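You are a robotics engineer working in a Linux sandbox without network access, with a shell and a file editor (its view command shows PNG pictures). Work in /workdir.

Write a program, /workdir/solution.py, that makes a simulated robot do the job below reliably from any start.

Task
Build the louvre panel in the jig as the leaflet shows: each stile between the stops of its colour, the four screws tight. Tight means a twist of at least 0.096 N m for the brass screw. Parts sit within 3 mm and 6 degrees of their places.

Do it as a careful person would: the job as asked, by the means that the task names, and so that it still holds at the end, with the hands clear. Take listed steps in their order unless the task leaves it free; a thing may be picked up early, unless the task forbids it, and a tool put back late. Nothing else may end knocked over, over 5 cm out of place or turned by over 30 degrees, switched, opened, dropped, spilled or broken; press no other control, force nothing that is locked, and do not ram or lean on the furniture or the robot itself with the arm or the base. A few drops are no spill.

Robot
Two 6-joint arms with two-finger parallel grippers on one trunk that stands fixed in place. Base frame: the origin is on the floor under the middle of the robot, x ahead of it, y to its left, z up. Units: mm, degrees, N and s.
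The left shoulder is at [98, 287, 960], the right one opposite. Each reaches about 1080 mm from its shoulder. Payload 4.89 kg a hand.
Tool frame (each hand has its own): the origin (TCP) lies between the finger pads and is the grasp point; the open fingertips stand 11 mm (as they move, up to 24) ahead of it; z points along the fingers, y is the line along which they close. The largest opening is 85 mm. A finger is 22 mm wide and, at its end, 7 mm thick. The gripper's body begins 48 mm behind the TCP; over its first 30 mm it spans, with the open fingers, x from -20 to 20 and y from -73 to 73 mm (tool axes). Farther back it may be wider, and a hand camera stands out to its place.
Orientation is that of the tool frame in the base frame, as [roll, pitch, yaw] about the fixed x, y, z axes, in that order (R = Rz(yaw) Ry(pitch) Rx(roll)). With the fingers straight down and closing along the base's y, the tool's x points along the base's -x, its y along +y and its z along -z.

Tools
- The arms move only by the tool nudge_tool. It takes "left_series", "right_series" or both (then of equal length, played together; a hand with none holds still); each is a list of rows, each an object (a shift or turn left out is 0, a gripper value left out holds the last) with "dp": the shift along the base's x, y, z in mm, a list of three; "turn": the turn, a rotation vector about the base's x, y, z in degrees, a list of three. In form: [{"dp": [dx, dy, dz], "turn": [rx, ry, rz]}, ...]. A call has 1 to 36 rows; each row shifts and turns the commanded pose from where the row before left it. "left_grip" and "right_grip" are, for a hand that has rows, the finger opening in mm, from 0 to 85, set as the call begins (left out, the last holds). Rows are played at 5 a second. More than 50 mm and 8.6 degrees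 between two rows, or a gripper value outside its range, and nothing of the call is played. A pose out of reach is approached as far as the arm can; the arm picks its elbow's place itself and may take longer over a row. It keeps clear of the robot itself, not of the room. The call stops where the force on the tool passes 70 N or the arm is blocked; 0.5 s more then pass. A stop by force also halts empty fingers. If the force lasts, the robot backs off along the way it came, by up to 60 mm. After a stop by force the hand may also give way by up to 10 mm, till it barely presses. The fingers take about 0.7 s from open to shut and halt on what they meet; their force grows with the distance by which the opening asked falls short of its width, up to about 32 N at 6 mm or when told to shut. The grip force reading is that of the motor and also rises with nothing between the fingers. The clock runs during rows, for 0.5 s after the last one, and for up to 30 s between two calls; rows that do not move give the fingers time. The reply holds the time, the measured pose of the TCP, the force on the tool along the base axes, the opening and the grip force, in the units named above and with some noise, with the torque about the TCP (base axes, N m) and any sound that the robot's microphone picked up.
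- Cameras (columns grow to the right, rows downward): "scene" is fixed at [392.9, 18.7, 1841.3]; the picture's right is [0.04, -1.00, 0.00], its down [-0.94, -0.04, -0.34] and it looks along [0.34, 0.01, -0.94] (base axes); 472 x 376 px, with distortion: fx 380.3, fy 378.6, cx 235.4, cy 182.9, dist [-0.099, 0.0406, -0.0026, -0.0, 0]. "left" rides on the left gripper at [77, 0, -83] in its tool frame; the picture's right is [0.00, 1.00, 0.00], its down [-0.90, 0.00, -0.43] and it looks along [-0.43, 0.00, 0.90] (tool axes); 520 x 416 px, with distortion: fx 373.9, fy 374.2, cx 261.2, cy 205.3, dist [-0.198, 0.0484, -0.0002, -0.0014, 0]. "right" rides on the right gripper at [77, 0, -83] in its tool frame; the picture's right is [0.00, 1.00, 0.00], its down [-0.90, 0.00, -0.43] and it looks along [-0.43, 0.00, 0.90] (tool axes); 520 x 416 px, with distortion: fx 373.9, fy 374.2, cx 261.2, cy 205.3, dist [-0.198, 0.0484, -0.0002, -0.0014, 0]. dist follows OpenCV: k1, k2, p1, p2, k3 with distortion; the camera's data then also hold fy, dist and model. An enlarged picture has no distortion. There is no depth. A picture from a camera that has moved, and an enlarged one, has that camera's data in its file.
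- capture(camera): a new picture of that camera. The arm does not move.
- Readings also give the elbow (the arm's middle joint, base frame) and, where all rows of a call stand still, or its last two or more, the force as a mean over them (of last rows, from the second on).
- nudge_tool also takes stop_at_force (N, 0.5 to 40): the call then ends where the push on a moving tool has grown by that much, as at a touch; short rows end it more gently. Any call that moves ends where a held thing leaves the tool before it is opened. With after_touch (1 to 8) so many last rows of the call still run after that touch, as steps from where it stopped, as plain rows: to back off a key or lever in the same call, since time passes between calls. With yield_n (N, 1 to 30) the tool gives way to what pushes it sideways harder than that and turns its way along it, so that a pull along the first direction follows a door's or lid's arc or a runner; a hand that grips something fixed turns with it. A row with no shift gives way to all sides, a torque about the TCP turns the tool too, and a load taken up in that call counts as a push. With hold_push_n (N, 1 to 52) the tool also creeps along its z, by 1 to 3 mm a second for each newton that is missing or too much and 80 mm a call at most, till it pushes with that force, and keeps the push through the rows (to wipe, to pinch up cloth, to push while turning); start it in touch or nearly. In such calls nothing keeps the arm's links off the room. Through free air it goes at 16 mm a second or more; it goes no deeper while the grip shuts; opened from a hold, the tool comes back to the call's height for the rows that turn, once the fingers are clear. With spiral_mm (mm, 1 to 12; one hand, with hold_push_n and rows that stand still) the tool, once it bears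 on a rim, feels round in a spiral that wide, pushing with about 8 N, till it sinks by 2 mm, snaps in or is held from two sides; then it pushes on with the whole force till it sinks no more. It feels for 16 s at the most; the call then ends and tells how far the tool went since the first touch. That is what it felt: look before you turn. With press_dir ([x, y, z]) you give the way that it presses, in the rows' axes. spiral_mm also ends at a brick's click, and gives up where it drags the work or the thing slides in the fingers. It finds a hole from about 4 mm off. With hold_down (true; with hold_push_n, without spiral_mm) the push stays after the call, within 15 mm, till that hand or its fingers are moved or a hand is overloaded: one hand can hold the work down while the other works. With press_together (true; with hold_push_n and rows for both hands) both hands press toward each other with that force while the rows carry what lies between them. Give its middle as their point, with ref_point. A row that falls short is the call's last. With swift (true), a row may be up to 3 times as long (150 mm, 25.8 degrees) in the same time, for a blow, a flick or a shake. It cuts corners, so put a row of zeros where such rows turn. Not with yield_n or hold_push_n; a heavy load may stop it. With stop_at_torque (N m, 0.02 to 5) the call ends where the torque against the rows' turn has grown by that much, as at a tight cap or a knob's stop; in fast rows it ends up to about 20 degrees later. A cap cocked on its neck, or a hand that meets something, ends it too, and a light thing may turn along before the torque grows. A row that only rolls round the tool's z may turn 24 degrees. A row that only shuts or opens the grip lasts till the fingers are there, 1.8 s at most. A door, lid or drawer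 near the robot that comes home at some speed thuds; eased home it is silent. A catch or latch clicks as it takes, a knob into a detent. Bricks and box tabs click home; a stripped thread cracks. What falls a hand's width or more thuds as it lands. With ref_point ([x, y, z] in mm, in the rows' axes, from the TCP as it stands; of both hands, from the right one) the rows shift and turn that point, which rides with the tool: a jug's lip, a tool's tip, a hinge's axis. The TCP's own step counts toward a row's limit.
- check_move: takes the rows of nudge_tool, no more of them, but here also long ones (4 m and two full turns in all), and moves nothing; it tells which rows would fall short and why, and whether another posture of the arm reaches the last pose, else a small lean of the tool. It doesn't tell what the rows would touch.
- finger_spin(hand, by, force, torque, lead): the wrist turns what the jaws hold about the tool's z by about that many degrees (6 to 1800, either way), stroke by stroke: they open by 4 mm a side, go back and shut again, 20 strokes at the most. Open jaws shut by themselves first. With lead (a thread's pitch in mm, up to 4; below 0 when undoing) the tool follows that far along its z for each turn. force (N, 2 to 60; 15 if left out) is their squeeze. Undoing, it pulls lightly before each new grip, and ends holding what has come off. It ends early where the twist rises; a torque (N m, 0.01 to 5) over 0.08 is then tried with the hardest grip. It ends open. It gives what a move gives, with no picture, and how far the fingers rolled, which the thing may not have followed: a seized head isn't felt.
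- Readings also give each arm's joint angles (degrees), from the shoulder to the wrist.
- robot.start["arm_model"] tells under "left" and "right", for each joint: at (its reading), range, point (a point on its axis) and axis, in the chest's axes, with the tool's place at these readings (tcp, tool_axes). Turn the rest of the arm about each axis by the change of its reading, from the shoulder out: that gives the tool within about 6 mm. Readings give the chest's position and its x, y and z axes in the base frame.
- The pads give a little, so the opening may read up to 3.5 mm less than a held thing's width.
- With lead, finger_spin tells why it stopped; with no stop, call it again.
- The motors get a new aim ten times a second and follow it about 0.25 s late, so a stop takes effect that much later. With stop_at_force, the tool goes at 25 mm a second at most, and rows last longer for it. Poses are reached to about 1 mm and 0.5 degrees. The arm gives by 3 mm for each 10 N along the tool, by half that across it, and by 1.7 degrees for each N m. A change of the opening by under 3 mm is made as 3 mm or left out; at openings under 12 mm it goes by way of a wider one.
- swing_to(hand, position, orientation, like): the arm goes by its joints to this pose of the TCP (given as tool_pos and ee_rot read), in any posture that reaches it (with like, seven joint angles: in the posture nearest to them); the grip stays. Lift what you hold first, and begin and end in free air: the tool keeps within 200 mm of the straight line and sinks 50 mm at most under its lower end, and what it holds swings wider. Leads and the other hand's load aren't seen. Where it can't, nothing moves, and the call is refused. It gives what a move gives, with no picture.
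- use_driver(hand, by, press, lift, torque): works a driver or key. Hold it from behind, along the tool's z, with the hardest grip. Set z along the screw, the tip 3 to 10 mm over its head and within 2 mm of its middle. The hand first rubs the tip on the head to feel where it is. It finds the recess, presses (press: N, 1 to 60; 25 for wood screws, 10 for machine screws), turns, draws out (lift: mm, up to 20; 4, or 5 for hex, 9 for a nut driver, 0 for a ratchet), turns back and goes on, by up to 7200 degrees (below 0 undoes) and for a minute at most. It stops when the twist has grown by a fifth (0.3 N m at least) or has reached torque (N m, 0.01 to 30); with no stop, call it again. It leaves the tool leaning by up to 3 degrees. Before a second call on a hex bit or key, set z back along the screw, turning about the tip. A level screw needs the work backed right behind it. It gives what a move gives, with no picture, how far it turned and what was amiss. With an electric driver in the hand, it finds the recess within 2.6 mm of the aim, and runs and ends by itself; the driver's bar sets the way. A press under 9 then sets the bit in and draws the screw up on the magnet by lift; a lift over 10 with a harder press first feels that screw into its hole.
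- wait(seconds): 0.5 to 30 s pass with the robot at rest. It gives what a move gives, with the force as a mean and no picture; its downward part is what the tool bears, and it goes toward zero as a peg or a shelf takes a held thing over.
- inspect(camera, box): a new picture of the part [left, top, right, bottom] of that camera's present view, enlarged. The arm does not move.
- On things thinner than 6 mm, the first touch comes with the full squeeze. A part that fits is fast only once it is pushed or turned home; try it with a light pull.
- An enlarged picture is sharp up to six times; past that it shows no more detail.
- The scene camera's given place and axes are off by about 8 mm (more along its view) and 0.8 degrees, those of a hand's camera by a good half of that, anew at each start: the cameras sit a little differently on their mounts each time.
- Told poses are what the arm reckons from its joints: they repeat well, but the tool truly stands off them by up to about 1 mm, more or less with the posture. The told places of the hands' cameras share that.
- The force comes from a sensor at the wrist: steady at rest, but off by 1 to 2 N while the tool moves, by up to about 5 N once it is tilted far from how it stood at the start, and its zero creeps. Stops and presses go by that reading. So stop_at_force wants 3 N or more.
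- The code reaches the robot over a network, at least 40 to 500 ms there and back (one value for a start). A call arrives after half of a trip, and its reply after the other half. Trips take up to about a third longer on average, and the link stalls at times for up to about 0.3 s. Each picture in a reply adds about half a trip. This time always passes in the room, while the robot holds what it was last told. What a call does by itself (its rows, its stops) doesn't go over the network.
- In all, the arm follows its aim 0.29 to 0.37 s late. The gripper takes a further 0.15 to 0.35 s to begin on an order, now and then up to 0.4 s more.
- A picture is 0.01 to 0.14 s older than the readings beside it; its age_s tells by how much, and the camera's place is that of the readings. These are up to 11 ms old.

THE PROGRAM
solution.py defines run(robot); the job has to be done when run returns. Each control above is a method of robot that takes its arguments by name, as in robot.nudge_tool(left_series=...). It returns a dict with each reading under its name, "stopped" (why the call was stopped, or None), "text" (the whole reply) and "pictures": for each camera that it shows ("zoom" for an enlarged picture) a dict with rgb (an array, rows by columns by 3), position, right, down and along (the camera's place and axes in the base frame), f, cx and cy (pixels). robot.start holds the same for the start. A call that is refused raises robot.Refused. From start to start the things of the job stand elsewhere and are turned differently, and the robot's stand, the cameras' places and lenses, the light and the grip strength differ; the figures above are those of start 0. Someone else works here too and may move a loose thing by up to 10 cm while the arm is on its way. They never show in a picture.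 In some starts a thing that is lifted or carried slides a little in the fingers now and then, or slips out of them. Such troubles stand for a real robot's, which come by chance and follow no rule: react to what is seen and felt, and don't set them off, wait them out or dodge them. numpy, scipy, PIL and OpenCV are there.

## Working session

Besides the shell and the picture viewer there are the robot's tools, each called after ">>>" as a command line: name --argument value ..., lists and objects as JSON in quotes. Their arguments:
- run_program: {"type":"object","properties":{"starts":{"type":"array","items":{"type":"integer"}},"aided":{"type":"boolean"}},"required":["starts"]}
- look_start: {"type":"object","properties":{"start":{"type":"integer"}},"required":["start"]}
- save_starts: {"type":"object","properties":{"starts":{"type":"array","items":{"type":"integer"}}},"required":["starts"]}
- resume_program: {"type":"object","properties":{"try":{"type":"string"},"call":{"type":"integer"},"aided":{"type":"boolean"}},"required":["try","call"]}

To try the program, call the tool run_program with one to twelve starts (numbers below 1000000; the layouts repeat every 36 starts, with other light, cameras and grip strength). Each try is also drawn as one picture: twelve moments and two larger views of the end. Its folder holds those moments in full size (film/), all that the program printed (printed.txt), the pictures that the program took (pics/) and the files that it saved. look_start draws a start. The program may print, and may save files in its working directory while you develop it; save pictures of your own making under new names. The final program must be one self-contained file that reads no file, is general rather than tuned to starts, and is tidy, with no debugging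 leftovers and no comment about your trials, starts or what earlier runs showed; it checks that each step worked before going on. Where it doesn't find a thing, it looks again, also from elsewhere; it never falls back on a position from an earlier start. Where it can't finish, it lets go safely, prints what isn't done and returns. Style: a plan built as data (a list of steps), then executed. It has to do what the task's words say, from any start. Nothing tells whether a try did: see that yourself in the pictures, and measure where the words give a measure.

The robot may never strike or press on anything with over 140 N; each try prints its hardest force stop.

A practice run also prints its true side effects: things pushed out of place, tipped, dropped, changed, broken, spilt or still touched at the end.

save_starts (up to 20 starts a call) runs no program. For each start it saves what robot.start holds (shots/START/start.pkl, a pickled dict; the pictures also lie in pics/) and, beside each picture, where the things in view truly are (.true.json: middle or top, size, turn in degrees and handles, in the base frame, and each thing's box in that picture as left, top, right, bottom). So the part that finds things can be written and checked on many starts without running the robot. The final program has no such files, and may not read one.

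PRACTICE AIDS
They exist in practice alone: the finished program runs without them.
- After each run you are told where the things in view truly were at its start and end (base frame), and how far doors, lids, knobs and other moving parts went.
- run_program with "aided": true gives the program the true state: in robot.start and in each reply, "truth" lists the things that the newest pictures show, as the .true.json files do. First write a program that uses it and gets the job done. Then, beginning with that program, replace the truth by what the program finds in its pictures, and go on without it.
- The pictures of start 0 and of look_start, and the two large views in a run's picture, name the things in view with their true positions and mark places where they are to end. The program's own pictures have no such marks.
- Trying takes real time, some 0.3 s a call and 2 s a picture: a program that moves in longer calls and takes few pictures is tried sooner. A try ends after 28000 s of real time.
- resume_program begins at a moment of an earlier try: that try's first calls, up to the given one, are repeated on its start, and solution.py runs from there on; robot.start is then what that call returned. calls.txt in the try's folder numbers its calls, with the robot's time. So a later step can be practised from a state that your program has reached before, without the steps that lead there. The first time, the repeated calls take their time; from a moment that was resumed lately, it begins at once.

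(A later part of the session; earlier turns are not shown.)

>>> run_program --starts '[1067,1068,1069,1070,1071,1072,1073,1074,1075,1076,1077,1078]'

```text
start 1067: the program ran to its end; ended at 1868 s after 837 calls; force stops 0; side effects: none; picture: runs/072_start1067/film.png
truly, at the start (base frame, mm): red-tipped stile middle [804.0, -223.0, 758.0], turned -2.0 degrees; louvre rail middle [737.0, -484.0, 758.0], turned -95.0 degrees; cover bead middle [769.0, -346.0, 754.0], turned 5.0 degrees; blue-tipped stile middle [774.0, -281.0, 758.0], turned -1.0 degrees; louvre rail middle [794.0, -568.0, 758.0], turned -74.0 degrees; cover bead middle [774.0, -407.0, 754.0], turned 5.0 degrees; louvre slat middle [722.0, 374.0, 767.0], turned -135.0 degrees; louvre slat middle [724.0, 342.0, 767.0], turned -135.0 degrees; louvre slat middle [726.0, 310.0, 767.0], turned -135.0 degrees; louvre slat middle [728.0, 278.0, 767.0], turned -135.0 degrees; louvre slat middle [730.0, 246.0, 767.0], turned -90.0 degrees; louvre slat middle [732.0, 214.0, 767.0], turned -135.0 degrees; brass screw middle [859.0, 403.0, 743.0], turned 12.0 degrees; brass screw middle [927.0, 339.0, 756.0], turned -94.0 degrees; brass screw middle [924.0, 289.0, 756.0], turned -94.0 degrees; brass screw middle [941.0, 96.0, 743.0], turned 134.0 degrees
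truly, at the end (base frame, mm): red-tipped stile middle [688.0, 0.0, 770.0], turned -90.0 degrees; louvre rail middle [778.0, 120.0, 770.0], turned 90.0 degrees; cover bead middle [688.0, 0.0, 792.0], turned -90.0 degrees; blue-tipped stile middle [868.0, 0.0, 770.0], turned -90.0 degrees; louvre rail middle [778.0, -120.0, 770.0], turned -90.0 degrees; cover bead middle [868.0, 0.0, 792.0], turned 90.0 degrees; louvre slat middle [778.0, -48.0, 771.0], turned -90.0 degrees; louvre slat middle [778.0, 16.0, 771.0], turned -90.0 degrees; louvre slat middle [778.0, 48.0, 771.0], turned -90.0 degrees; louvre slat middle [778.0, 80.0, 771.0], turned -90.0 degrees; louvre slat middle [778.0, -80.0, 771.0], turned -90.0 degrees; louvre slat middle [778.0, -16.0, 771.0], turned -90.0 degrees; brass screw middle [683.0, -70.0, 788.0], turned 74.0 degrees; cross screwdriver middle [827.0, 495.0, 841.0], turned 36.0 degrees; slat comb middle [727.0, 294.0, 751.0], turned -86.0 degrees; bead rest middle [772.0, -379.0, 745.0], turned -85.0 degrees
truly, parts that move: way bar (green end pushed in: it drives in; red: o slides from -5 (shut) to 5 (open) mm: 5 at the start, 5 to 5 on the way, 5 at the end; electric cross screwdriver shaft turns from 0 (shut) to 360 (open) degrees: -1958.9 at the start, -7737.6 to -1958.9 on the way, -7737.6 at the end
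The panel is built.

start 1068: the program ran to its end; ended at 1798 s after 807 calls; force stops 0; side effects: none; picture: runs/072_start1068/film.png
truly, at the start (base frame, mm): red-tipped stile middle [829.0, -271.0, 758.0], turned -3.0 degrees; louvre rail middle [765.0, -527.0, 758.0], turned -92.0 degrees; cover bead middle [823.0, -392.0, 754.0], turned 2.0 degrees; blue-tipped stile middle [846.0, -329.0, 758.0], turned 2.0 degrees; louvre rail middle [905.0, -585.0, 758.0], turned -88.0 degrees; cover bead middle [861.0, -471.0, 754.0], turned -178.0 degrees; louvre slat middle [757.0, 338.0, 767.0], turned 0.0 degrees; louvre slat middle [760.0, 306.0, 767.0], turned 0.0 degrees; louvre slat middle [762.0, 274.0, 767.0], turned 0.0 degrees; louvre slat middle [764.0, 242.0, 767.0], turned 0.0 degrees; louvre slat middle [767.0, 210.0, 767.0], turned 0.0 degrees; louvre slat middle [769.0, 178.0, 767.0], turned 0.0 degrees; brass screw middle [909.0, 370.0, 756.0], turned -78.0 degrees; brass screw middle [920.0, 321.0, 756.0], turned -78.0 degrees; brass screw middle [931.0, 272.0, 756.0], turned -78.0 degrees; brass screw middle [941.0, 223.0, 756.0], turned -78.0 degrees
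truly, at the end (base frame, mm): red-tipped stile middle [738.0, -50.0, 770.0], turned -90.0 degrees; louvre rail middle [828.0, 70.0, 770.0], turned -90.0 degrees; cover bead middle [918.0, -50.0, 792.0], turned 90.0 degrees; blue-tipped stile middle [918.0, -50.0, 770.0], turned -90.0 degrees; louvre rail middle [829.0, -170.0, 770.0], turned -90.0 degrees; cover bead middle [738.0, -49.0, 792.0], turned -90.0 degrees; louvre slat middle [828.0, -2.0, 771.0], turned -90.0 degrees; louvre slat middle [828.0, -34.0, 771.0], turned -90.0 degrees; louvre slat middle [828.0, -98.0, 771.0], turned -90.0 degrees; louvre slat middle [828.0, 30.0, 771.0], turned -90.0 degrees; louvre slat middle [828.0, -66.0, 771.0], turned -90.0 degrees; louvre slat middle [828.0, -130.0, 771.0], turned -90.0 degrees; brass screw middle [733.0, -120.0, 788.0], turned 109.0 degrees; cross screwdriver middle [808.0, 473.0, 841.0], turned 6.0 degrees; electric cross screwdriver middle [892.0, 483.0, 899.0], turned 7.0 degrees; slat comb middle [763.0, 258.0, 751.0], turned -86.0 degrees
truly, parts that move: way bar (green end pushed in: it drives in; red: o slides from -5 (shut) to 5 (open) mm: 5 at the start, 5 to 5 on the way, 5 at the end; electric cross screwdriver shaft turns from 0 (shut) to 360 (open) degrees: -0 at the start, -7877 to -0 on the way, -7877 at the end
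slide in slat 1: the slat is not home
The panel is built.

start 1069: the program ran to its end; ended at 1700 s after 935 calls; force stops 0; side effects: none; picture: runs/072_start1069/film.png
truly, at the start (base frame, mm): red-tipped stile middle [841.0, -165.0, 758.0], turned -4.0 degrees; louvre rail middle [829.0, -441.0, 758.0], turned -90.0 degrees; cover bead middle [833.0, -296.0, 754.0], turned 4.0 degrees; blue-tipped stile middle [832.0, -221.0, 758.0], turned 1.0 degrees; louvre rail middle [780.0, -572.0, 758.0], turned 152.0 degrees; cover bead middle [837.0, -358.0, 754.0], turned 4.0 degrees; louvre slat middle [794.0, 435.0, 767.0], turned -90.0 degrees; louvre slat middle [788.0, 403.0, 767.0], turned -90.0 degrees; louvre slat middle [781.0, 372.0, 767.0], turned -90.0 degrees; louvre slat middle [774.0, 341.0, 767.0], turned -90.0 degrees; louvre slat middle [767.0, 310.0, 767.0], turned -90.0 degrees; louvre slat middle [761.0, 278.0, 767.0], turned -90.0 degrees; brass screw middle [962.0, 402.0, 756.0], turned -93.0 degrees; brass screw middle [960.0, 352.0, 756.0], turned -93.0 degrees; brass screw middle [957.0, 303.0, 756.0], turned -93.0 degrees; cross screwdriver middle [750.0, 586.0, 841.0], turned -18.0 degrees
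truly, at the end (base frame, mm): red-tipped stile middle [738.0, 50.0, 770.0], turned -90.0 degrees; louvre rail middle [829.0, 170.0, 770.0], turned -90.0 degrees; cover bead middle [739.0, 50.0, 792.0], turned -91.0 degrees; blue-tipped stile middle [918.0, 50.0, 770.0], turned -90.0 degrees; louvre rail middle [828.0, -70.0, 770.0], turned 90.0 degrees; cover bead middle [917.0, 50.0, 792.0], turned 90.0 degrees; louvre slat middle [828.0, 34.0, 771.0], turned -90.0 degrees; louvre slat middle [828.0, 2.0, 771.0], turned -90.0 degrees; louvre slat middle [828.0, 66.0, 771.0], turned -90.0 degrees; louvre slat middle [829.0, 130.0, 771.0], turned -90.0 degrees; louvre slat middle [828.0, 98.0, 771.0], turned -90.0 degrees; louvre slat middle [828.0, -30.0, 771.0], turned -90.0 degrees; brass screw middle [733.0, -20.0, 788.0], turned 124.0 degrees; cross screwdriver middle [750.0, 586.0, 841.0], turned -18.0 degrees; electric cross screwdriver middle [831.0, 561.0, 899.0], turned -17.0 degrees; way bar (green end pushed in: it drives in; red: o middle [829.0, 556.0, 848.0], slid to 5.0 (shut -5.0, open 5.0)
truly, parts that move: way bar (green end pushed in: it drives in; red: o slides from -5 (shut) to 5 (open) mm: 5 at the start, 5 to 5 on the way, 5 at the end; electric cross screwdriver shaft turns from 0 (shut) to 360 (open) degrees: -0 at the start, -7774.3 to -0 on the way, -7774.3 at the end
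fit the left rail: the fingers did not close on the rail 1
stand screw 4 in its hole: something else came up with the screw 4
The panel is built.

start 1070: the program ran to its end; ended at 1777 s after 798 calls; force stops 0; side effects: none; picture: runs/072_start1070/film.png
truly, at the start (base frame, mm): red-tipped stile middle [811.0, -276.0, 758.0], turned -2.0 degrees; louvre rail middle [852.0, -561.0, 758.0], turned 97.0 degrees; cover bead middle [833.0, -397.0, 754.0], turned 6.0 degrees; blue-tipped stile middle [829.0, -334.0, 758.0], turned 0.0 degrees; louvre rail middle [886.0, -633.0, 758.0], turned -79.0 degrees; cover bead middle [798.0, -462.0, 754.0], turned 3.0 degrees; louvre slat middle [730.0, 321.0, 767.0], turned 90.0 degrees; louvre slat middle [729.0, 289.0, 767.0], turned 90.0 degrees; louvre slat middle [727.0, 257.0, 767.0], turned 90.0 degrees; louvre slat middle [726.0, 225.0, 767.0], turned 90.0 degrees; louvre slat middle [724.0, 193.0, 767.0], turned 90.0 degrees; louvre slat middle [723.0, 161.0, 767.0], turned 90.0 degrees; brass screw middle [872.0, 337.0, 756.0], turned -85.0 degrees; brass screw middle [876.0, 287.0, 756.0], turned -85.0 degrees; brass screw middle [881.0, 237.0, 756.0], turned -85.0 degrees; brass screw middle [885.0, 187.0, 756.0], turned -85.0 degrees
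truly, at the end (base frame, mm): red-tipped stile middle [688.0, -50.0, 770.0], turned -90.0 degrees; louvre rail middle [779.0, 70.0, 770.0], turned 90.0 degrees; cover bead middle [689.0, -50.0, 792.0], turned -90.0 degrees; blue-tipped stile middle [868.0, -50.0, 770.0], turned -90.0 degrees; louvre rail middle [777.0, -170.0, 770.0], turned -90.0 degrees; cover bead middle [868.0, -49.0, 792.0], turned 90.0 degrees; louvre slat middle [778.0, -34.0, 771.0], turned -90.0 degrees; louvre slat middle [778.0, -66.0, 771.0], turned -90.0 degrees; louvre slat middle [778.0, -2.0, 771.0], turned -90.0 degrees; louvre slat middle [778.0, 30.0, 771.0], turned -90.0 degrees; louvre slat middle [778.0, -130.0, 771.0], turned -90.0 degrees; louvre slat middle [778.0, -98.0, 771.0], turned -90.0 degrees; brass screw middle [683.0, -120.0, 788.0], turned 100.0 degrees; brass screw middle [873.0, 20.0, 788.0], turned 116.0 degrees; cross screwdriver middle [719.0, 468.0, 841.0], turned -20.0 degrees; electric cross screwdriver middle [799.0, 440.0, 899.0], turned -20.0 degrees
truly, parts that move: way bar (green end pushed in: it drives in; red: o slides from -5 (shut) to 5 (open) mm: 5 at the start, 5 to 5 on the way, 5 at the end; electric cross screwdriver shaft turns from 0 (shut) to 360 (open) degrees: -7821 at the start, -7821 to -7821 on the way, -7821 at the end
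The panel is built.

start 1071: the program ran to its end; ended at 1495 s after 823 calls; force stops 0; side effects: none; picture: runs/072_start1071/film.png
truly, at the start (base frame, mm): red-tipped stile middle [856.0, -282.0, 758.0], turned -4.0 degrees; louvre rail middle [790.0, -546.0, 758.0], turned -83.0 degrees; cover bead middle [779.0, -398.0, 754.0], turned 1.0 degrees; blue-tipped stile middle [839.0, -343.0, 758.0], turned -179.0 degrees; louvre rail middle [689.0, -679.0, 758.0], turned 28.0 degrees; cover bead middle [825.0, -463.0, 751.0], turned 6.0 degrees; louvre slat middle [714.0, 317.0, 767.0], turned 180.0 degrees; louvre slat middle [714.0, 285.0, 767.0], turned 180.0 degrees; louvre slat middle [714.0, 253.0, 767.0], turned 180.0 degrees; louvre slat middle [713.0, 221.0, 767.0], turned 180.0 degrees; louvre slat middle [713.0, 189.0, 767.0], turned 180.0 degrees; louvre slat middle [713.0, 157.0, 767.0], turned 180.0 degrees; brass screw middle [952.0, 392.0, 743.0], turned 64.0 degrees; brass screw middle [896.0, 267.0, 756.0], turned -104.0 degrees; brass screw middle [884.0, 218.0, 756.0], turned -104.0 degrees; cross screwdriver middle [694.0, 444.0, 841.0], turned 21.0 degrees
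truly, at the end (base frame, mm): red-tipped stile middle [688.0, -50.0, 770.0], turned -90.0 degrees; louvre rail middle [778.0, -170.0, 770.0], turned -90.0 degrees; cover bead middle [688.0, -51.0, 792.0], turned -90.0 degrees; blue-tipped stile middle [868.0, -50.0, 770.0], turned -90.0 degrees; louvre rail middle [779.0, 70.0, 770.0], turned -90.0 degrees; cover bead middle [868.0, -50.0, 792.0], turned 90.0 degrees; louvre slat middle [778.0, -98.0, 771.0], turned -90.0 degrees; louvre slat middle [778.0, -66.0, 771.0], turned -90.0 degrees; louvre slat middle [778.0, 30.0, 771.0], turned -90.0 degrees; louvre slat middle [778.0, -2.0, 771.0], turned -90.0 degrees; louvre slat middle [778.0, -130.0, 771.0], turned -90.0 degrees; louvre slat middle [778.0, -34.0, 771.0], turned -90.0 degrees; brass screw middle [683.0, -120.0, 788.0], turned 82.0 degrees; brass screw middle [873.0, 20.0, 788.0], turned -169.0 degrees; cross screwdriver middle [694.0, 444.0, 841.0], turned 21.0 degrees; electric cross screwdriver middle [774.0, 472.0, 899.0], turned 21.0 degrees
truly, parts that move: way bar (green end pushed in: it drives in; red: o slides from -5 (shut) to 5 (open) mm: 5 at the start, 5 to 5 on the way, 5 at the end; electric cross screwdriver shaft turns from 0 (shut) to 360 (open) degrees: -3933 at the start, -7890 to -3932.9 on the way, -7890 at the end
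The panel is built.

start 1072: the program ran to its end; ended at 1438 s after 812 calls; force stops 0; side effects: none; picture: runs/072_start1072/film.png
truly, at the start (base frame, mm): red-tipped stile middle [764.0, -273.0, 758.0], turned -1.0 degrees; louvre rail middle [779.0, -536.0, 758.0], turned -86.0 degrees; cover bead middle [776.0, -388.0, 754.0], turned -6.0 degrees; blue-tipped stile middle [827.0, -322.0, 758.0], turned 0.0 degrees; louvre rail middle [838.0, -627.0, 758.0], turned -93.0 degrees; cover bead middle [769.0, -450.0, 754.0], turned -6.0 degrees; louvre slat middle [718.0, 341.0, 767.0], turned 14.0 degrees; louvre slat middle [723.0, 309.0, 767.0], turned 14.0 degrees; louvre slat middle [727.0, 278.0, 767.0], turned 90.0 degrees; louvre slat middle [732.0, 246.0, 767.0], turned 14.0 degrees; louvre slat middle [736.0, 214.0, 767.0], turned 27.0 degrees; louvre slat middle [741.0, 183.0, 767.0], turned 90.0 degrees; brass screw middle [882.0, 361.0, 743.0], turned 137.0 degrees; brass screw middle [918.0, 247.0, 756.0], turned -82.0 degrees; brass screw middle [924.0, 198.0, 756.0], turned -82.0 degrees; cross screwdriver middle [718.0, 424.0, 841.0], turned 1.0 degrees
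truly, at the end (base frame, mm): red-tipped stile middle [688.0, -50.0, 770.0], turned -90.0 degrees; louvre rail middle [778.0, 70.0, 770.0], turned -90.0 degrees; cover bead middle [688.0, -50.0, 792.0], turned -90.0 degrees; blue-tipped stile middle [868.0, -50.0, 770.0], turned -90.0 degrees; louvre rail middle [778.0, -170.0, 770.0], turned 90.0 degrees; cover bead middle [867.0, -49.0, 792.0], turned 90.0 degrees; louvre slat middle [778.0, -66.0, 771.0], turned -90.0 degrees; louvre slat middle [778.0, -98.0, 771.0], turned -90.0 degrees; louvre slat middle [778.0, -2.0, 771.0], turned -90.0 degrees; louvre slat middle [778.0, 30.0, 771.0], turned -90.0 degrees; louvre slat middle [778.0, -34.0, 771.0], turned -90.0 degrees; louvre slat middle [778.0, -130.0, 771.0], turned -90.0 degrees; brass screw middle [683.0, -120.0, 788.0], turned -180.0 degrees; brass screw middle [873.0, 20.0, 788.0], turned 138.0 degrees; cross screwdriver middle [718.0, 424.0, 841.0], turned 1.0 degrees; electric cross screwdriver middle [804.0, 425.0, 899.0], turned 1.0 degrees
truly, parts that move: electric cross screwdriver shaft turns from 0 (shut) to 360 (open) degrees: -0 at the start, -7799.3 to -0 on the way, -7799.3 at the end; way bar (green end pushed in: it drives in; red: o slides from -5 (shut) to 5 (open) mm: 5 at the start, 5 to 5 on the way, 5 at the end
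The panel is built.

start 1073: the program ran to its end; ended at 1463 s after 776 calls; force stops 0; side effects: none; picture: runs/072_start1073/film.png
truly, at the start (base frame, mm): red-tipped stile middle [763.0, -267.0, 758.0], turned -176.0 degrees; louvre rail middle [713.0, -529.0, 758.0], turned 95.0 degrees; cover bead middle [757.0, -399.0, 754.0], turned -2.0 degrees; blue-tipped stile middle [791.0, -336.0, 758.0], turned 2.0 degrees; louvre rail middle [800.0, -626.0, 758.0], turned 119.0 degrees; cover bead middle [754.0, -461.0, 754.0], turned -2.0 degrees; louvre slat middle [713.0, 326.0, 767.0], turned 0.0 degrees; louvre slat middle [715.0, 294.0, 767.0], turned 0.0 degrees; louvre slat middle [716.0, 262.0, 767.0], turned 0.0 degrees; louvre slat middle [718.0, 230.0, 767.0], turned 0.0 degrees; louvre slat middle [719.0, 198.0, 767.0], turned 0.0 degrees; louvre slat middle [720.0, 166.0, 767.0], turned 0.0 degrees; brass screw middle [894.0, 282.0, 743.0], turned 15.0 degrees; brass screw middle [954.0, 287.0, 756.0], turned -88.0 degrees; brass screw middle [955.0, 237.0, 756.0], turned -88.0 degrees; brass screw middle [957.0, 187.0, 756.0], turned -88.0 degrees
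truly, at the end (base frame, mm): red-tipped stile middle [688.0, -50.0, 770.0], turned -90.0 degrees; louvre rail middle [777.0, -170.0, 770.0], turned 90.0 degrees; cover bead middle [867.0, -50.0, 792.0], turned 90.0 degrees; blue-tipped stile middle [868.0, -50.0, 770.0], turned -90.0 degrees; louvre rail middle [778.0, 70.0, 770.0], turned 90.0 degrees; cover bead middle [688.0, -50.0, 792.0], turned -90.0 degrees; louvre slat middle [777.0, -130.0, 771.0], turned -90.0 degrees; louvre slat middle [778.0, -34.0, 771.0], turned -90.0 degrees; louvre slat middle [778.0, -2.0, 771.0], turned -90.0 degrees; louvre slat middle [778.0, 30.0, 771.0], turned -90.0 degrees; louvre slat middle [777.0, -98.0, 771.0], turned -90.0 degrees; louvre slat middle [778.0, -66.0, 771.0], turned -90.0 degrees; brass screw middle [683.0, -120.0, 788.0], turned 100.0 degrees; brass screw middle [873.0, 20.0, 788.0], turned -179.0 degrees; cross screwdriver middle [700.0, 461.0, 841.0], turned -27.0 degrees; electric cross screwdriver middle [777.0, 424.0, 899.0], turned -27.0 degrees
truly, parts that move: way bar (green end pushed in: it drives in; red: o slides from -5 (shut) to 5 (open) mm: 5 at the start, 5 to 5 on the way, 5 at the end; electric cross screwdriver shaft turns from 0 (shut) to 360 (open) degrees: -1935.9 at the start, -7728.1 to -1935.9 on the way, -7728.1 at the end
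The panel is built.

start 1074: the program ran to its end; ended at 1534 s after 809 calls; force stops 0; side effects: none; picture: runs/072_start1074/film.png
truly, at the start (base frame, mm): red-tipped stile middle [760.0, -264.0, 758.0], turned 6.0 degrees; louvre rail middle [859.0, -571.0, 758.0], turned -85.0 degrees; cover bead middle [791.0, -409.0, 754.0], turned 0.0 degrees; blue-tipped stile middle [783.0, -327.0, 758.0], turned 0.0 degrees; louvre rail middle [733.0, -646.0, 758.0], turned -98.0 degrees; cover bead middle [791.0, -471.0, 754.0], turned 0.0 degrees; louvre slat middle [721.0, 322.0, 767.0], turned -90.0 degrees; louvre slat middle [724.0, 290.0, 767.0], turned -90.0 degrees; louvre slat middle [727.0, 258.0, 767.0], turned 7.0 degrees; louvre slat middle [730.0, 226.0, 767.0], turned -90.0 degrees; louvre slat middle [733.0, 194.0, 767.0], turned -90.0 degrees; louvre slat middle [736.0, 163.0, 767.0], turned 14.0 degrees; brass screw middle [875.0, 344.0, 756.0], turned -91.0 degrees; brass screw middle [874.0, 294.0, 756.0], turned -91.0 degrees; brass screw middle [873.0, 244.0, 756.0], turned -91.0 degrees; brass screw middle [872.0, 194.0, 756.0], turned -91.0 degrees
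truly, at the end (base frame, mm): red-tipped stile middle [688.0, -50.0, 770.0], turned -90.0 degrees; louvre rail middle [778.0, 70.0, 770.0], turned -90.0 degrees; cover bead middle [868.0, -49.0, 792.0], turned 90.0 degrees; blue-tipped stile middle [868.0, -50.0, 770.0], turned -90.0 degrees; louvre rail middle [778.0, -170.0, 770.0], turned 90.0 degrees; cover bead middle [688.0, -49.0, 792.0], turned -90.0 degrees; louvre slat middle [778.0, -66.0, 771.0], turned -90.0 degrees; louvre slat middle [778.0, -34.0, 771.0], turned -90.0 degrees; louvre slat middle [778.0, -2.0, 771.0], turned -90.0 degrees; louvre slat middle [778.0, 30.0, 771.0], turned -90.0 degrees; louvre slat middle [778.0, -98.0, 771.0], turned -90.0 degrees; louvre slat middle [778.0, -130.0, 771.0], turned -90.0 degrees; brass screw middle [683.0, -120.0, 788.0], turned 93.0 degrees; brass screw middle [873.0, 20.0, 788.0], turned -158.0 degrees; cross screwdriver middle [781.0, 445.0, 841.0], turned 25.0 degrees; electric cross screwdriver middle [856.0, 477.0, 899.0], turned 26.0 degrees
truly, parts that move: way bar (green end pushed in: it drives in; red: o slides from -5 (shut) to 5 (open) mm: 5 at the start, 5 to 5 on the way, 5 at the end; electric cross screwdriver shaft turns from 0 (shut) to 360 (open) degrees: -1978.8 at the start, -7905.8 to -1978.8 on the way, -7905.8 at the end
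The panel is built.

start 1075: the program ran to its end; ended at 1859 s after 834 calls; force stops 0; side effects: none; picture: runs/072_start1075/film.png
truly, at the start (base frame, mm): red-tipped stile middle [837.0, -256.0, 758.0], turned -9.0 degrees; louvre rail middle [866.0, -524.0, 758.0], turned -90.0 degrees; cover bead middle [783.0, -392.0, 754.0], turned 0.0 degrees; blue-tipped stile middle [770.0, -334.0, 758.0], turned 1.0 degrees; louvre rail middle [862.0, -605.0, 758.0], turned -102.0 degrees; cover bead middle [783.0, -454.0, 754.0], turned 0.0 degrees; louvre slat middle [707.0, 327.0, 767.0], turned 45.0 degrees; louvre slat middle [712.0, 296.0, 767.0], turned 45.0 degrees; louvre slat middle [717.0, 264.0, 767.0], turned 90.0 degrees; louvre slat middle [722.0, 232.0, 767.0], turned 45.0 degrees; louvre slat middle [727.0, 201.0, 767.0], turned 90.0 degrees; louvre slat middle [732.0, 169.0, 767.0], turned 45.0 degrees; brass screw middle [955.0, 402.0, 743.0], turned -23.0 degrees; brass screw middle [909.0, 280.0, 756.0], turned -52.0 degrees; brass screw middle [939.0, 240.0, 756.0], turned -52.0 degrees; brass screw middle [970.0, 201.0, 756.0], turned -52.0 degrees
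truly, at the end (base frame, mm): red-tipped stile middle [688.0, -50.0, 770.0], turned -90.0 degrees; louvre rail middle [779.0, 69.0, 770.0], turned -90.0 degrees; cover bead middle [688.0, -50.0, 792.0], turned -90.0 degrees; blue-tipped stile middle [868.0, -51.0, 770.0], turned -90.0 degrees; louvre rail middle [778.0, -170.0, 770.0], turned 90.0 degrees; cover bead middle [868.0, -50.0, 792.0], turned 90.0 degrees; louvre slat middle [778.0, -130.0, 771.0], turned -90.0 degrees; louvre slat middle [778.0, -66.0, 771.0], turned -90.0 degrees; louvre slat middle [778.0, -2.0, 771.0], turned -90.0 degrees; louvre slat middle [778.0, 30.0, 771.0], turned -90.0 degrees; louvre slat middle [778.0, -34.0, 771.0], turned -90.0 degrees; louvre slat middle [778.0, -98.0, 771.0], turned -90.0 degrees; brass screw middle [683.0, -120.0, 788.0], turned -133.0 degrees; brass screw middle [873.0, 19.0, 788.0], turned 178.0 degrees; cross screwdriver middle [779.0, 476.0, 841.0], turned -5.0 degrees; electric cross screwdriver middle [863.0, 468.0, 899.0], turned -4.0 degrees
truly, parts that move: way bar (green end pushed in: it drives in; red: o slides from -5 (shut) to 5 (open) mm: 5 at the start, 5 to 5 on the way, 5 at the end; electric cross screwdriver shaft turns from 0 (shut) to 360 (open) degrees: -1957.3 at the start, -7742 to -1957.3 on the way, -7742 at the end
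The panel is built.

start 1076: the program ran to its end; ended at 1906 s after 932 calls; force stops 0; side effects: none; picture: runs/072_start1076/film.png
truly, at the start (base frame, mm): red-tipped stile middle [806.0, -167.0, 758.0], turned -2.0 degrees; louvre rail middle [833.0, -435.0, 758.0], turned -90.0 degrees; cover bead middle [839.0, -30.0, 756.0], turned -2.0 degrees; blue-tipped stile middle [774.0, -226.0, 758.0], turned 2.0 degrees; louvre rail middle [715.0, -570.0, 758.0], turned 173.0 degrees; cover bead middle [834.0, -362.0, 754.0], turned -3.0 degrees; louvre slat middle [707.0, 443.0, 767.0], turned 0.0 degrees; louvre slat middle [712.0, 412.0, 767.0], turned 0.0 degrees; louvre slat middle [717.0, 380.0, 767.0], turned 0.0 degrees; louvre slat middle [722.0, 349.0, 767.0], turned 0.0 degrees; louvre slat middle [727.0, 317.0, 767.0], turned 0.0 degrees; louvre slat middle [732.0, 285.0, 767.0], turned 0.0 degrees; brass screw middle [1062.0, 370.0, 743.0], turned -13.0 degrees; brass screw middle [1017.0, 296.0, 756.0], turned -129.0 degrees; brass screw middle [986.0, 258.0, 756.0], turned -129.0 degrees; brass screw middle [875.0, 264.0, 743.0], turned 124.0 degrees
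truly, at the end (base frame, mm): red-tipped stile middle [688.0, 50.0, 770.0], turned -90.0 degrees; louvre rail middle [777.0, -70.0, 770.0], turned -90.0 degrees; cover bead middle [868.0, 49.0, 792.0], turned 90.0 degrees; blue-tipped stile middle [868.0, 50.0, 770.0], turned -90.0 degrees; louvre rail middle [778.0, 170.0, 770.0], turned -90.0 degrees; cover bead middle [688.0, 49.0, 792.0], turned -90.0 degrees; louvre slat middle [778.0, -30.0, 771.0], turned -90.0 degrees; louvre slat middle [778.0, 34.0, 771.0], turned -90.0 degrees; louvre slat middle [778.0, 66.0, 771.0], turned -90.0 degrees; louvre slat middle [778.0, 130.0, 771.0], turned -90.0 degrees; louvre slat middle [778.0, 98.0, 771.0], turned -90.0 degrees; louvre slat middle [778.0, 2.0, 771.0], turned -90.0 degrees; cross screwdriver middle [701.0, 534.0, 841.0], turned 9.0 degrees; electric cross screwdriver middle [784.0, 544.0, 899.0], turned 9.0 degrees; way bar (green end pushed in: it drives in; red: o middle [785.0, 540.0, 848.0], slid to 5.0 (shut -5.0, open 5.0); slat comb middle [720.0, 364.0, 751.0], turned -81.0 degrees
truly, parts that move: way bar (green end pushed in: it drives in; red: o slides from -5 (shut) to 5 (open) mm: 5 at the start, 5 to 5 on the way, 5 at the end; electric cross screwdriver shaft turns from 0 (shut) to 360 (open) degrees: -0 at the start, -7895.1 to -0 on the way, -7895.1 at the end
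lay the red stile: the red stile does not show where it was
stand screw 4 in its hole: the screw 4 does not show where it was
stand screw 4 in its hole: the screw 4 has slipped out of the left hand
The panel is built.

start 1077: the program ran to its end; ended at 1989 s after 985 calls; force stops 0; side effects: none; picture: runs/072_start1077/film.png
truly, at the start (base frame, mm): red-tipped stile middle [919.0, -312.0, 758.0], turned -1.0 degrees; louvre rail middle [803.0, -575.0, 758.0], turned -90.0 degrees; cover bead middle [845.0, -452.0, 754.0], turned -2.0 degrees; blue-tipped stile middle [820.0, -371.0, 758.0], turned -4.0 degrees; louvre rail middle [765.0, -659.0, 758.0], turned 113.0 degrees; cover bead middle [843.0, -514.0, 754.0], turned -2.0 degrees; louvre slat middle [760.0, 270.0, 767.0], turned 27.0 degrees; louvre slat middle [762.0, 238.0, 767.0], turned 27.0 degrees; louvre slat middle [763.0, 206.0, 767.0], turned 27.0 degrees; louvre slat middle [764.0, 174.0, 767.0], turned 27.0 degrees; louvre slat middle [765.0, 142.0, 767.0], turned 27.0 degrees; louvre slat middle [766.0, 110.0, 767.0], turned 27.0 degrees; brass screw middle [1020.0, 277.0, 743.0], turned -179.0 degrees; brass screw middle [904.0, 239.0, 756.0], turned -90.0 degrees; brass screw middle [903.0, 189.0, 756.0], turned -90.0 degrees; brass screw middle [926.0, 95.0, 743.0], turned 102.0 degrees
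truly, at the end (base frame, mm): red-tipped stile middle [738.0, -100.0, 770.0], turned -90.0 degrees; louvre rail middle [828.0, 20.0, 770.0], turned -90.0 degrees; cover bead middle [739.0, -100.0, 792.0], turned -90.0 degrees; blue-tipped stile middle [918.0, -100.0, 770.0], turned -90.0 degrees; louvre rail middle [828.0, -220.0, 770.0], turned 90.0 degrees; cover bead middle [917.0, -99.0, 792.0], turned 90.0 degrees; louvre slat middle [828.0, -84.0, 771.0], turned -90.0 degrees; louvre slat middle [828.0, -116.0, 771.0], turned -90.0 degrees; louvre slat middle [828.0, -20.0, 771.0], turned -90.0 degrees; louvre slat middle [828.0, -52.0, 771.0], turned -90.0 degrees; louvre slat middle [828.0, -180.0, 771.0], turned -90.0 degrees; louvre slat middle [828.0, -148.0, 771.0], turned -90.0 degrees; brass screw middle [733.0, -30.0, 788.0], turned 92.0 degrees; brass screw middle [733.0, -170.0, 788.0], turned 104.0 degrees; cross screwdriver middle [760.0, 404.0, 841.0], turned 19.0 degrees; electric cross screwdriver middle [841.0, 432.0, 899.0], turned 20.0 degrees
truly, parts that move: way bar (green end pushed in: it drives in; red: o slides from -5 (shut) to 5 (open) mm: 5 at the start, 5 to 5 on the way, 5 at the end; electric cross screwdriver shaft turns from 0 (shut) to 360 (open) degrees: -1921.1 at the start, -7711.3 to -1921.1 on the way, -7711.2 at the end
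fit the right rail: the rail 2 has slipped out of the right hand
fit the right rail: the rail 2 does not show where it was
The panel is built.

start 1078: the program ran to its end; ended at 1643 s after 819 calls; force stops 0; side effects: none; picture: runs/072_start1078/film.png
truly, at the start (base frame, mm): red-tipped stile middle [836.0, -180.0, 758.0], turned 0.0 degrees; louvre rail middle [749.0, -428.0, 758.0], turned -90.0 degrees; cover bead middle [807.0, -302.0, 754.0], turned 0.0 degrees; blue-tipped stile middle [773.0, -237.0, 758.0], turned 2.0 degrees; louvre rail middle [840.0, -508.0, 758.0], turned -66.0 degrees; cover bead middle [806.0, -364.0, 754.0], turned 0.0 degrees; louvre slat middle [737.0, 451.0, 767.0], turned -72.0 degrees; louvre slat middle [740.0, 419.0, 767.0], turned -72.0 degrees; louvre slat middle [743.0, 388.0, 767.0], turned -72.0 degrees; louvre slat middle [745.0, 356.0, 767.0], turned -114.0 degrees; louvre slat middle [748.0, 324.0, 767.0], turned -72.0 degrees; louvre slat middle [751.0, 292.0, 767.0], turned -72.0 degrees; brass screw middle [870.0, 481.0, 743.0], turned 152.0 degrees; brass screw middle [926.0, 317.0, 756.0], turned -85.0 degrees; brass screw middle [930.0, 268.0, 756.0], turned -85.0 degrees; brass screw middle [839.0, 242.0, 743.0], turned -117.0 degrees
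truly, at the end (base frame, mm): red-tipped stile middle [688.0, 50.0, 770.0], turned -90.0 degrees; louvre rail middle [779.0, 169.0, 770.0], turned 90.0 degrees; cover bead middle [868.0, 50.0, 792.0], turned 90.0 degrees; blue-tipped stile middle [868.0, 50.0, 770.0], turned -90.0 degrees; louvre rail middle [777.0, -71.0, 770.0], turned -90.0 degrees; cover bead middle [689.0, 50.0, 792.0], turned -90.0 degrees; louvre slat middle [778.0, 2.0, 771.0], turned -90.0 degrees; louvre slat middle [778.0, 98.0, 771.0], turned -90.0 degrees; louvre slat middle [778.0, 34.0, 771.0], turned -90.0 degrees; louvre slat middle [779.0, 130.0, 771.0], turned -90.0 degrees; louvre slat middle [778.0, 66.0, 771.0], turned -90.0 degrees; louvre slat middle [778.0, -30.0, 771.0], turned -90.0 degrees; cross screwdriver middle [695.0, 560.0, 841.0], turned 25.0 degrees; electric cross screwdriver middle [772.0, 595.0, 899.0], turned 25.0 degrees; way bar (green end pushed in: it drives in; red: o middle [773.0, 591.0, 848.0], slid to 5.0 (shut -5.0, open 5.0); slat comb middle [744.0, 372.0, 751.0], turned -85.0 degrees
truly, parts that move: way bar (green end pushed in: it drives in; red: o slides from -5 (shut) to 5 (open) mm: 5 at the start, 5 to 5 on the way, 5 at the end; electric cross screwdriver shaft turns from 0 (shut) to 360 (open) degrees: -3830.5 at the start, -7653.2 to -3830.4 on the way, -7653.2 at the end
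The panel is built.
```

```bash
cd /workdir && cp solution.py final_072.py; ls runs/072_start1069/film; python3 -c "
import cv2,glob
for f in sorted(glob.glob('runs/072_start1069/film/*'))[-3:]: print(f,cv2.imread(f).shape)"; for d in runs/072_*; do echo $d $(grep -c -i 'click' $d/calls.txt) $(wc -l < $d/printed.txt); done; tail -3 runs/072_start1069/calls.txt
```

```text
00_0s.png
01_55s.png
02_103s.png
03_181s.png
04_283s.png
05_396s.png
06_609s.png
07_796s.png
08_981s.png
09_1212s.png
10_1414s.png
11_1700s.png
runs/072_start1069/film/09_1212s.png (400, 640, 3)
runs/072_start1069/film/10_1414s.png (400, 640, 3)
runs/072_start1069/film/11_1700s.png (400, 640, 3)
runs/072_start1067 0 1
runs/072_start1068 0 2
runs/072_start1069 0 3
runs/072_start1070 0 1
runs/072_start1071 0 1
runs/072_start1072 0 1
runs/072_start1073 0 1
runs/072_start1074 0 1
runs/072_start1075 0 1
runs/072_start1076 0 4
runs/072_start1077 0 3
runs/072_start1078 0 1
933 1695.0 s nudge_tool
934 1696.7 s nudge_tool
935 1700.3 s nudge_tool
```

View /workdir/runs/072_start1069/film.png

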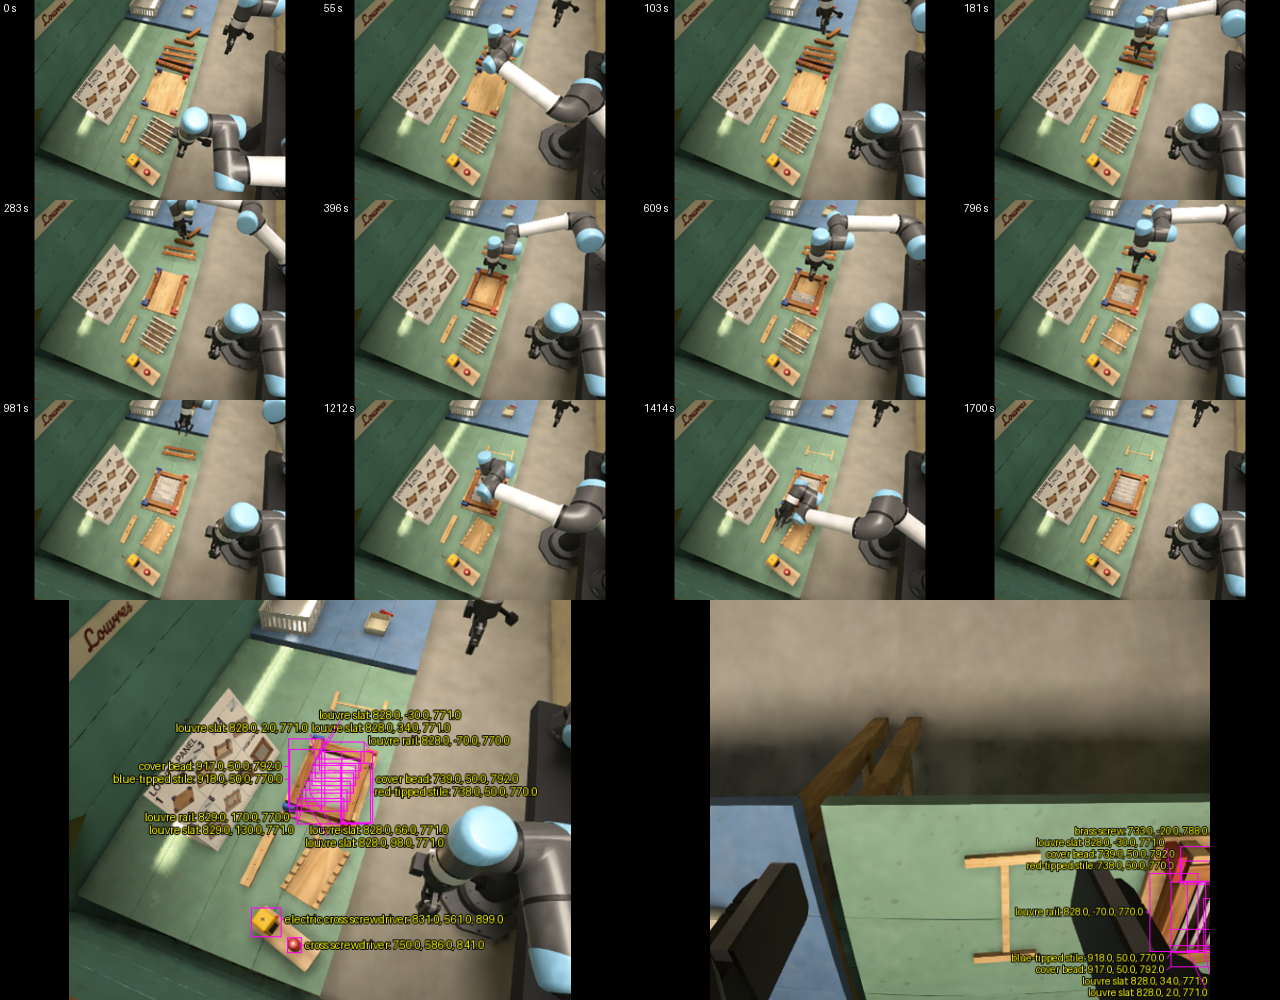

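```bash
cd /workdir && cat src/80* src/90* | grep -v '# dev$'; ls runs/072_start1069/pics | grep png | sort -n | tail -12 | tr '\n' ' '
```

```text
# ---------------------------------------------------------------- the electric driver
# It runs while it is pushed onto a screw, until its clutch clicks. The left hand holds it at a slant, to reach the far screws.

AIM_OFFSETS = [(0, 0, 0), (0, 0, 0), (1, 0, 0), (-1, 0, 0), (0, 1, 0), (0, -1, 0)]  # try by try
BLOCK_SLACK = (3, 3, 0, 0, 0, 2)


def driver_seats(shop, name):
    """The driver's poses with its tip on a screw's head."""
    head = apply(shop.world.poses[name], (0, 0, 12))
    return facing(head, head[2] + BIT, range(0, 360, 15))


def pick_driver(shop):
    hand, world = shop.left, shop.world
    if shop.tries or not {"driver", "tool block"} <= set(world.poses):
        shop.survey_supplies()
    if not {"driver", "tool block"} <= set(world.poses):
        raise Trouble("the electric driver and its block are not to be seen")
    T = world.poses["driver"]
    view = hand.look_at(apply(T, (0, 0, -30)), 200, heading("left", T[:3, 3]), 35)
    if not world.refit("driver", [view], (4, 4, 1, 0.5, 0.5, 4)):
        raise Trouble("the electric driver is not where it was")
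    world.refit("tool block", [view], BLOCK_SLACK)
    shop.driver_yaw = yaw_of(T) + (yaw_of(world.poses["tool block"]) - yaw_of(T) + 45) % 90 - 45
    options = [(abs(lean - 46) / 4 + flip % 180 / 45, 42.0, turn(z=flip) @ shift(z=-24) @ turn(y=-lean) @ FINGERS_DOWN)
               for flip in range(0, 360, 90) for lean in (42, 46, 50, 54)]
    seats = [above(seat, 2) for seat in driver_seats(shop, SCREWS[0])]
    take(hand, "driver", choose_grasp(hand, "driver", options, seats, 50.0), (2, 2, 1.5, 0.6, 0.6, 2), 50.0)
    hand.line(above(hand.aim, 36), 12)


def squared(held):
    """The driver's pose in the tool frame, turned so that its sides lie flat on the pads."""
    side = held[:3, :3] @ np.round(held[1, :3])
    return turn(*np.degrees(np.cross(side, (0, 1, 0)))) @ held


def check_driver(shop):
    """The left camera sees the driver's body but not its tip, so as a rule only a large slide is taken from its view."""
    hand = shop.left
    load, across = hand.load, np.abs(hand.load[1][1, :2])  # the driver is held fast along this direction, and swings about it
    hand.load = DRIVER, squared(load[1])
    check_load(hand, hand.look(), (*(4 - 3 * across), 6, *(1 + 7 * across), 1))
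    x, y, z = apply(inverse(load[1]) @ hand.load[1], (0, 0, -BIT))
    if np.hypot(x, y) < 12 and abs(z + BIT) < 3.5 and shop.tries % 3 < 2:
        hand.load = load


def standing_out(view, T):
    """How much a bit with its tip at this pose differs from what lies on either side of it."""
    across = unit(np.cross(T[:3, 2], T[:3, 3] - view.pose[:3, 3]))
    spots = apply(T, [(0, 0, z) for z in range(6, 61, 2)])[:, None] + np.outer([-4.6, -1.6, 0, 1.6, 4.6], across)
    colours = view.sample(view.project(spots))
    return np.sqrt(np.linalg.norm(colours[:, 1:4, None] - colours[:, None, ::4], axis=3).min(2)).mean()


def find_tip(views, tool, held):
    """The fit of the bit's end, sought along the arc on which it can swing.

    The bit mirrors its background, so its edges are faint."""
    def merit(fit):
        x, y, z = apply(inverse(tool), fit.pose[:3, 3]) - tip[:3, 3] * (1, 0, 1)
        return fit.share * np.prod([standing_out(view, fit.pose) for view in views]) / (30 + np.hypot(x, z)) / (20 + y * y)

    tip = squared(held) @ shift(z=-BIT)
    return max((Fit(TIP, tool @ shift(y=aside) @ turn(y=swing) @ tip, views, (2.5, 2.5, 3, 1, 1, 0))
                for swing in np.linspace(-9, 9, 13) for aside in (-1.5, 1.5)), key=merit)


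def sight_screw(shop, name):
    """The way from the bit's tip to the screw's head, as the right camera sees the two from three sides.

    This also shows how far the driver has swung in the fingers."""
    left, world = shop.left, shop.world
    screw, guess = world.poses[name], left.pose @ left.load[1] @ shift(z=-BIT)
    views = [shop.right.look_at(apply(screw, (0, 0, 22)), 200, yaw, 50, (0, -15, 15)) for yaw in (25, 60, 95)]
    tip = find_tip(views, left.pose, left.load[1])
    guesses = [screw, *(above(screw, z - screw[2, 3]) for z in np.linspace(DRIVEN, STARTED, 4) if shop.tries)]
    head = max((Fit(SCREW, T, views, (2.5, 2.5, 2.5, 1, 1, 0), world.things(skip=(name,))) for T in guesses),
               key=lambda fit: fit.score)
    if min(tip.share, head.share) < 0.5:
        raise Trouble("the bit and the screw are not to be seen")
    if abs(head.pose[2, 3] - screw[2, 3]) > 2:
        screw[2, 3] = np.clip(head.pose[2, 3], DRIVEN, STARTED)
    thought, seen = apply(inverse(left.pose), [guess[:3, 3], tip.pose[:3, 3] + difference(head.pose, screw)[0]])
    left.load = DRIVER, turn(*np.degrees(np.cross(unit(thought), unit(seen)))) @ left.load[1]
    return apply(head.pose, (0, 0, 12)) - tip.pose[:3, 3]


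def aim_driver(shop, name):
    """Brings the bit upright over a screw and sights it. Tells the hand's pose that sets the tip on the screw's head."""
    hand = shop.left
    for again in range(3):
        seats = driver_seats(shop, name)
        seats.sort(key=lambda T: (T @ inverse(hand.load[1]))[:3, 2] @ (shoulder("left") - T[:3, 3]))  # straightest wrist first
        seat = seats[best_seat(hand, [above(seat, 2) for seat in seats], 20.0)]
        shop.park(shop.right)
        hand.travel(above(seat, 22) @ inverse(hand.load[1]))
        if not again:
            check_driver(shop)
        hand.settle(above(seat, 16) @ inverse(hand.load[1]))
        way = sight_screw(shop, name)
        if np.hypot(*way[:2]) < 10:
            return moved(hand.pose, way)
    raise Trouble("the driver keeps swinging in the fingers")


def hold_bead(shop, name):
    """Sets the right hand's shut fingertips on the bead, beside a screw and the driver."""
    hand = shop.right
    x, y, _ = apply(inverse(hand.jig), shop.world.poses[name][:3, 3])
    options = [(abs(apart - 60) / 10 + abs(lean - 40) / 8 + abs(yaw - 90) / 15,
                hand.jig @ flat(90 * np.sign(x), y - apart, 44, yaw) @ turn(z=flip) @ grasp_pose(0, 0, 0, tilt, 0))
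               for apart in (50, 80) if y - apart > -128 for lean in (24, 32, 40, 50, 60) for yaw in range(30, 121, 15)
               for flip, tilt in ((0, lean), (180, -lean))]
    costs, poses = (np.array(part) for part in zip(*options))
    room = hand.room(shift(z=25) @ poses, 0.0)
    costs += hand.price(shift(z=6) @ poses, 0.0, rise=20.0) + np.maximum(22 - room, 0) + NO_WAY * (room < 8)
    if costs.min() < NO_WAY:
        hand.travel(above(poses[costs.argmin()], 20), 0.0)
        if not hand.slide((0, 0, -16), 5.0):
            hand.slide((0, 0, -9), 4.0, 1.0)
        hand.line(above(hand.aim, -1))


def withdraw(shop, name, idle):
    """Draws the bit out. It clings to the screw, so the twist is taken off it and the other hand holds the work down."""
    hand = shop.left
    try:
        hold_bead(shop, name)
    finally:
        hand.rest()
        for _ in range(3):
            twist = hand.torque[2] - idle
            if abs(twist) < 0.08:
                break
            hand.play([moved(hand.aim, dr=(0, 0, np.round(9 * twist) / 2))] * 2)
        hand.line(above(hand.aim, 14), 2)
        hand.line(above(hand.aim, 18), 9)
        hand.aim = hand.pose
    shop.right.line(above(shop.right.aim, 20), 10)
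    shop.park(shop.right)


def tighten(shop, name):
    hand, world = shop.left, shop.world
    shop.park(shop.right)
    if hand.held != "driver":
        pick_driver(shop)
    goal = moved(aim_driver(shop, name), AIM_OFFSETS[shop.tries % len(AIM_OFFSETS)])
    hand.line(above(goal, 6), 6)
    hand.settle(above(goal, 6))
    met = hand.slide((0, 0, -15), 4.0, 1.0)
    idle, clicked = hand.torque[2], False
    for push in (13, 18):
        height = np.inf
        while met and height - hand.pose[2, 3] > 0.5 and not clicked and abs(hand.torque[2] - idle) < 0.3:
            height = hand.pose[2, 3]
            hand.play([hand.aim] * 15, hold_push_n=push, press_dir=[0, 0, -1])
            clicked = "click" in str(hand.reply.get("heard"))
    tight = clicked or abs(hand.torque[2] - idle) > 0.15
    sunk = apply(hand.pose @ hand.load[1], (0, 0, -BIT))[2] - 10
    world.poses[name][2, 3] = np.clip(sunk, DRIVEN, STARTED)
    if not tight:
        hand.line(above(hand.aim, 4), 2)  # so that the driver stops running
    withdraw(shop, name, idle)
    if not tight or sunk > DRIVEN + 3:
        raise Trouble("the screw has not been driven home")


def put_driver_back(shop):
    hand, world = shop.left, shop.world
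    if hand.held != "driver":
        return
    if shop.tries:
        spot = apply(world.poses["tool block"], (0, 0, 70))
        if not world.refit("tool block", [hand.look_at(spot, 280, heading("left", spot), 45)], BLOCK_SLACK):
            raise Trouble("the tool block is not where it was")
    if shop.tries % 2:
        aim_driver(shop, SCREWS[-1])
    shop.park(shop.right)
    home = flat(*apply(world.poses["tool block"], (HOLDER, 0, 6.5 + BIT)), shop.driver_yaw)
    hand.travel(above(home, 85) @ inverse(hand.load[1]))
    check_driver(shop)
    for dx, dy in WIDE_SEARCH:
        goal = home @ shift(3 * dx, 3 * dy) @ inverse(hand.load[1])
        hand.settle(above(goal, 72))
        hand.slide((0, 0, -18), 5.0, 1.0)
        for _ in range(4):  # once in the socket, the bit may rub
            if 3 < hand.pose[2, 3] - goal[2, 3] < 63.5:
                hand.slide((0, 0, goal[2, 3] + 1 - hand.pose[2, 3]), 10.0, 2.0)
        short = hand.pose[2, 3] - goal[2, 3]
        if short < 6:
            return leave(hand, 70.0)
        hand.line(above(hand.aim, 72 - short), 10)
    raise Trouble("the driver does not go into its place")


# ---------------------------------------------------------------- the plan

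def park_hands(shop):
    shop.park(shop.left)
    shop.park(shop.right)


PLAN = [
    ("find the jig", Shop.set_up),
    ("find the slats, screws and tools", Shop.survey_supplies),
    ("clear the jig", clear_jig),
    ("lay the red stile", fit_woodwork, "red stile", stile_seats, -1),
    ("lay the blue stile", fit_woodwork, "blue stile", stile_seats, 1),
    ("fit the left rail", fit_woodwork, "rail 1", rail_seats, 1),
    ("fit the right rail", fit_woodwork, "rail 2", rail_seats, -1),
    *((f"slide in {name}", fit_slat, name, y, 15 if y > -80 else 9) for name, y in zip(SLATS, range(80, -81, -32))),
    ("lay the far bead", fit_woodwork, "bead 1", bead_seats, 1),
    ("lay the near bead", fit_woodwork, "bead 2", bead_seats, -1),
    *((f"stand {name} in its hole", fit_screw, name, *corner)
      for name, corner in zip(SCREWS, itertools.product((1, -1), (-1, 1)))),
    *((f"tighten {name}", tighten, name) for name in SCREWS),
    ("put the driver back", put_driver_back),
    ("clear the hands", park_hands),
]
TRIES = 12


def back_off(shop):
    """After a trouble: checks what the hands hold, and raises those that are close to something."""
    for hand in (shop.left, shop.right):
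        hand.rest()
        hand.aim = hand.pose
        if not hand.held and hand.room([hand.pose], 85.0)[0] < 10:
            hand.line(moved(hand.aim, 45 * way_out(hand.aim)), 15, stop_at_force=15)


def attempt(shop, title, action, *details):
    """Does a step, trying again after a trouble. Tells whether it is done."""
    shop.world.snags.clear()
    for shop.tries in range(TRIES):
        try:
            if shop.tries:
                back_off(shop)
            action(shop, *details)
            return True
        except (Trouble, shop.robot.Refused) as trouble:
            print(f"{title}: {trouble}")
    return False


def let_go(shop):
    """Puts the driver back. Anything else that a hand still holds is lowered onto the jig until it rests, and released."""
    for hand in (shop.left, shop.right):
        if hand.held == "driver":
            put_driver_back(shop)
        elif hand.held:
            shop.park(hand.other)
            over = shop.spot(-30, 50 * SIDE[hand.side], 170)
            hand.travel_to_any([flat(*over, yaw) @ FINGERS_DOWN for yaw in (0, 90, -90)])
            hand.slide((0, 0, BENCH - hand.pose[2, 3]), 4.0)
            leave(hand)
    park_hands(shop)


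def run(robot):
    shop = Shop(robot)
    for number, step in enumerate(PLAN):
        if not attempt(shop, *step):
            attempt(shop, "let go", let_go)
            print("Not done: " + "; ".join(title for title, *_ in PLAN[number:]))
            return
    print("The panel is built.")
909_right.png 912_right.png 915_right.png 935_left.png 939_right.png 942_right.png 945_right.png 963_left.png 967_right.png 970_right.png 973_right.png 992_left.png 
```

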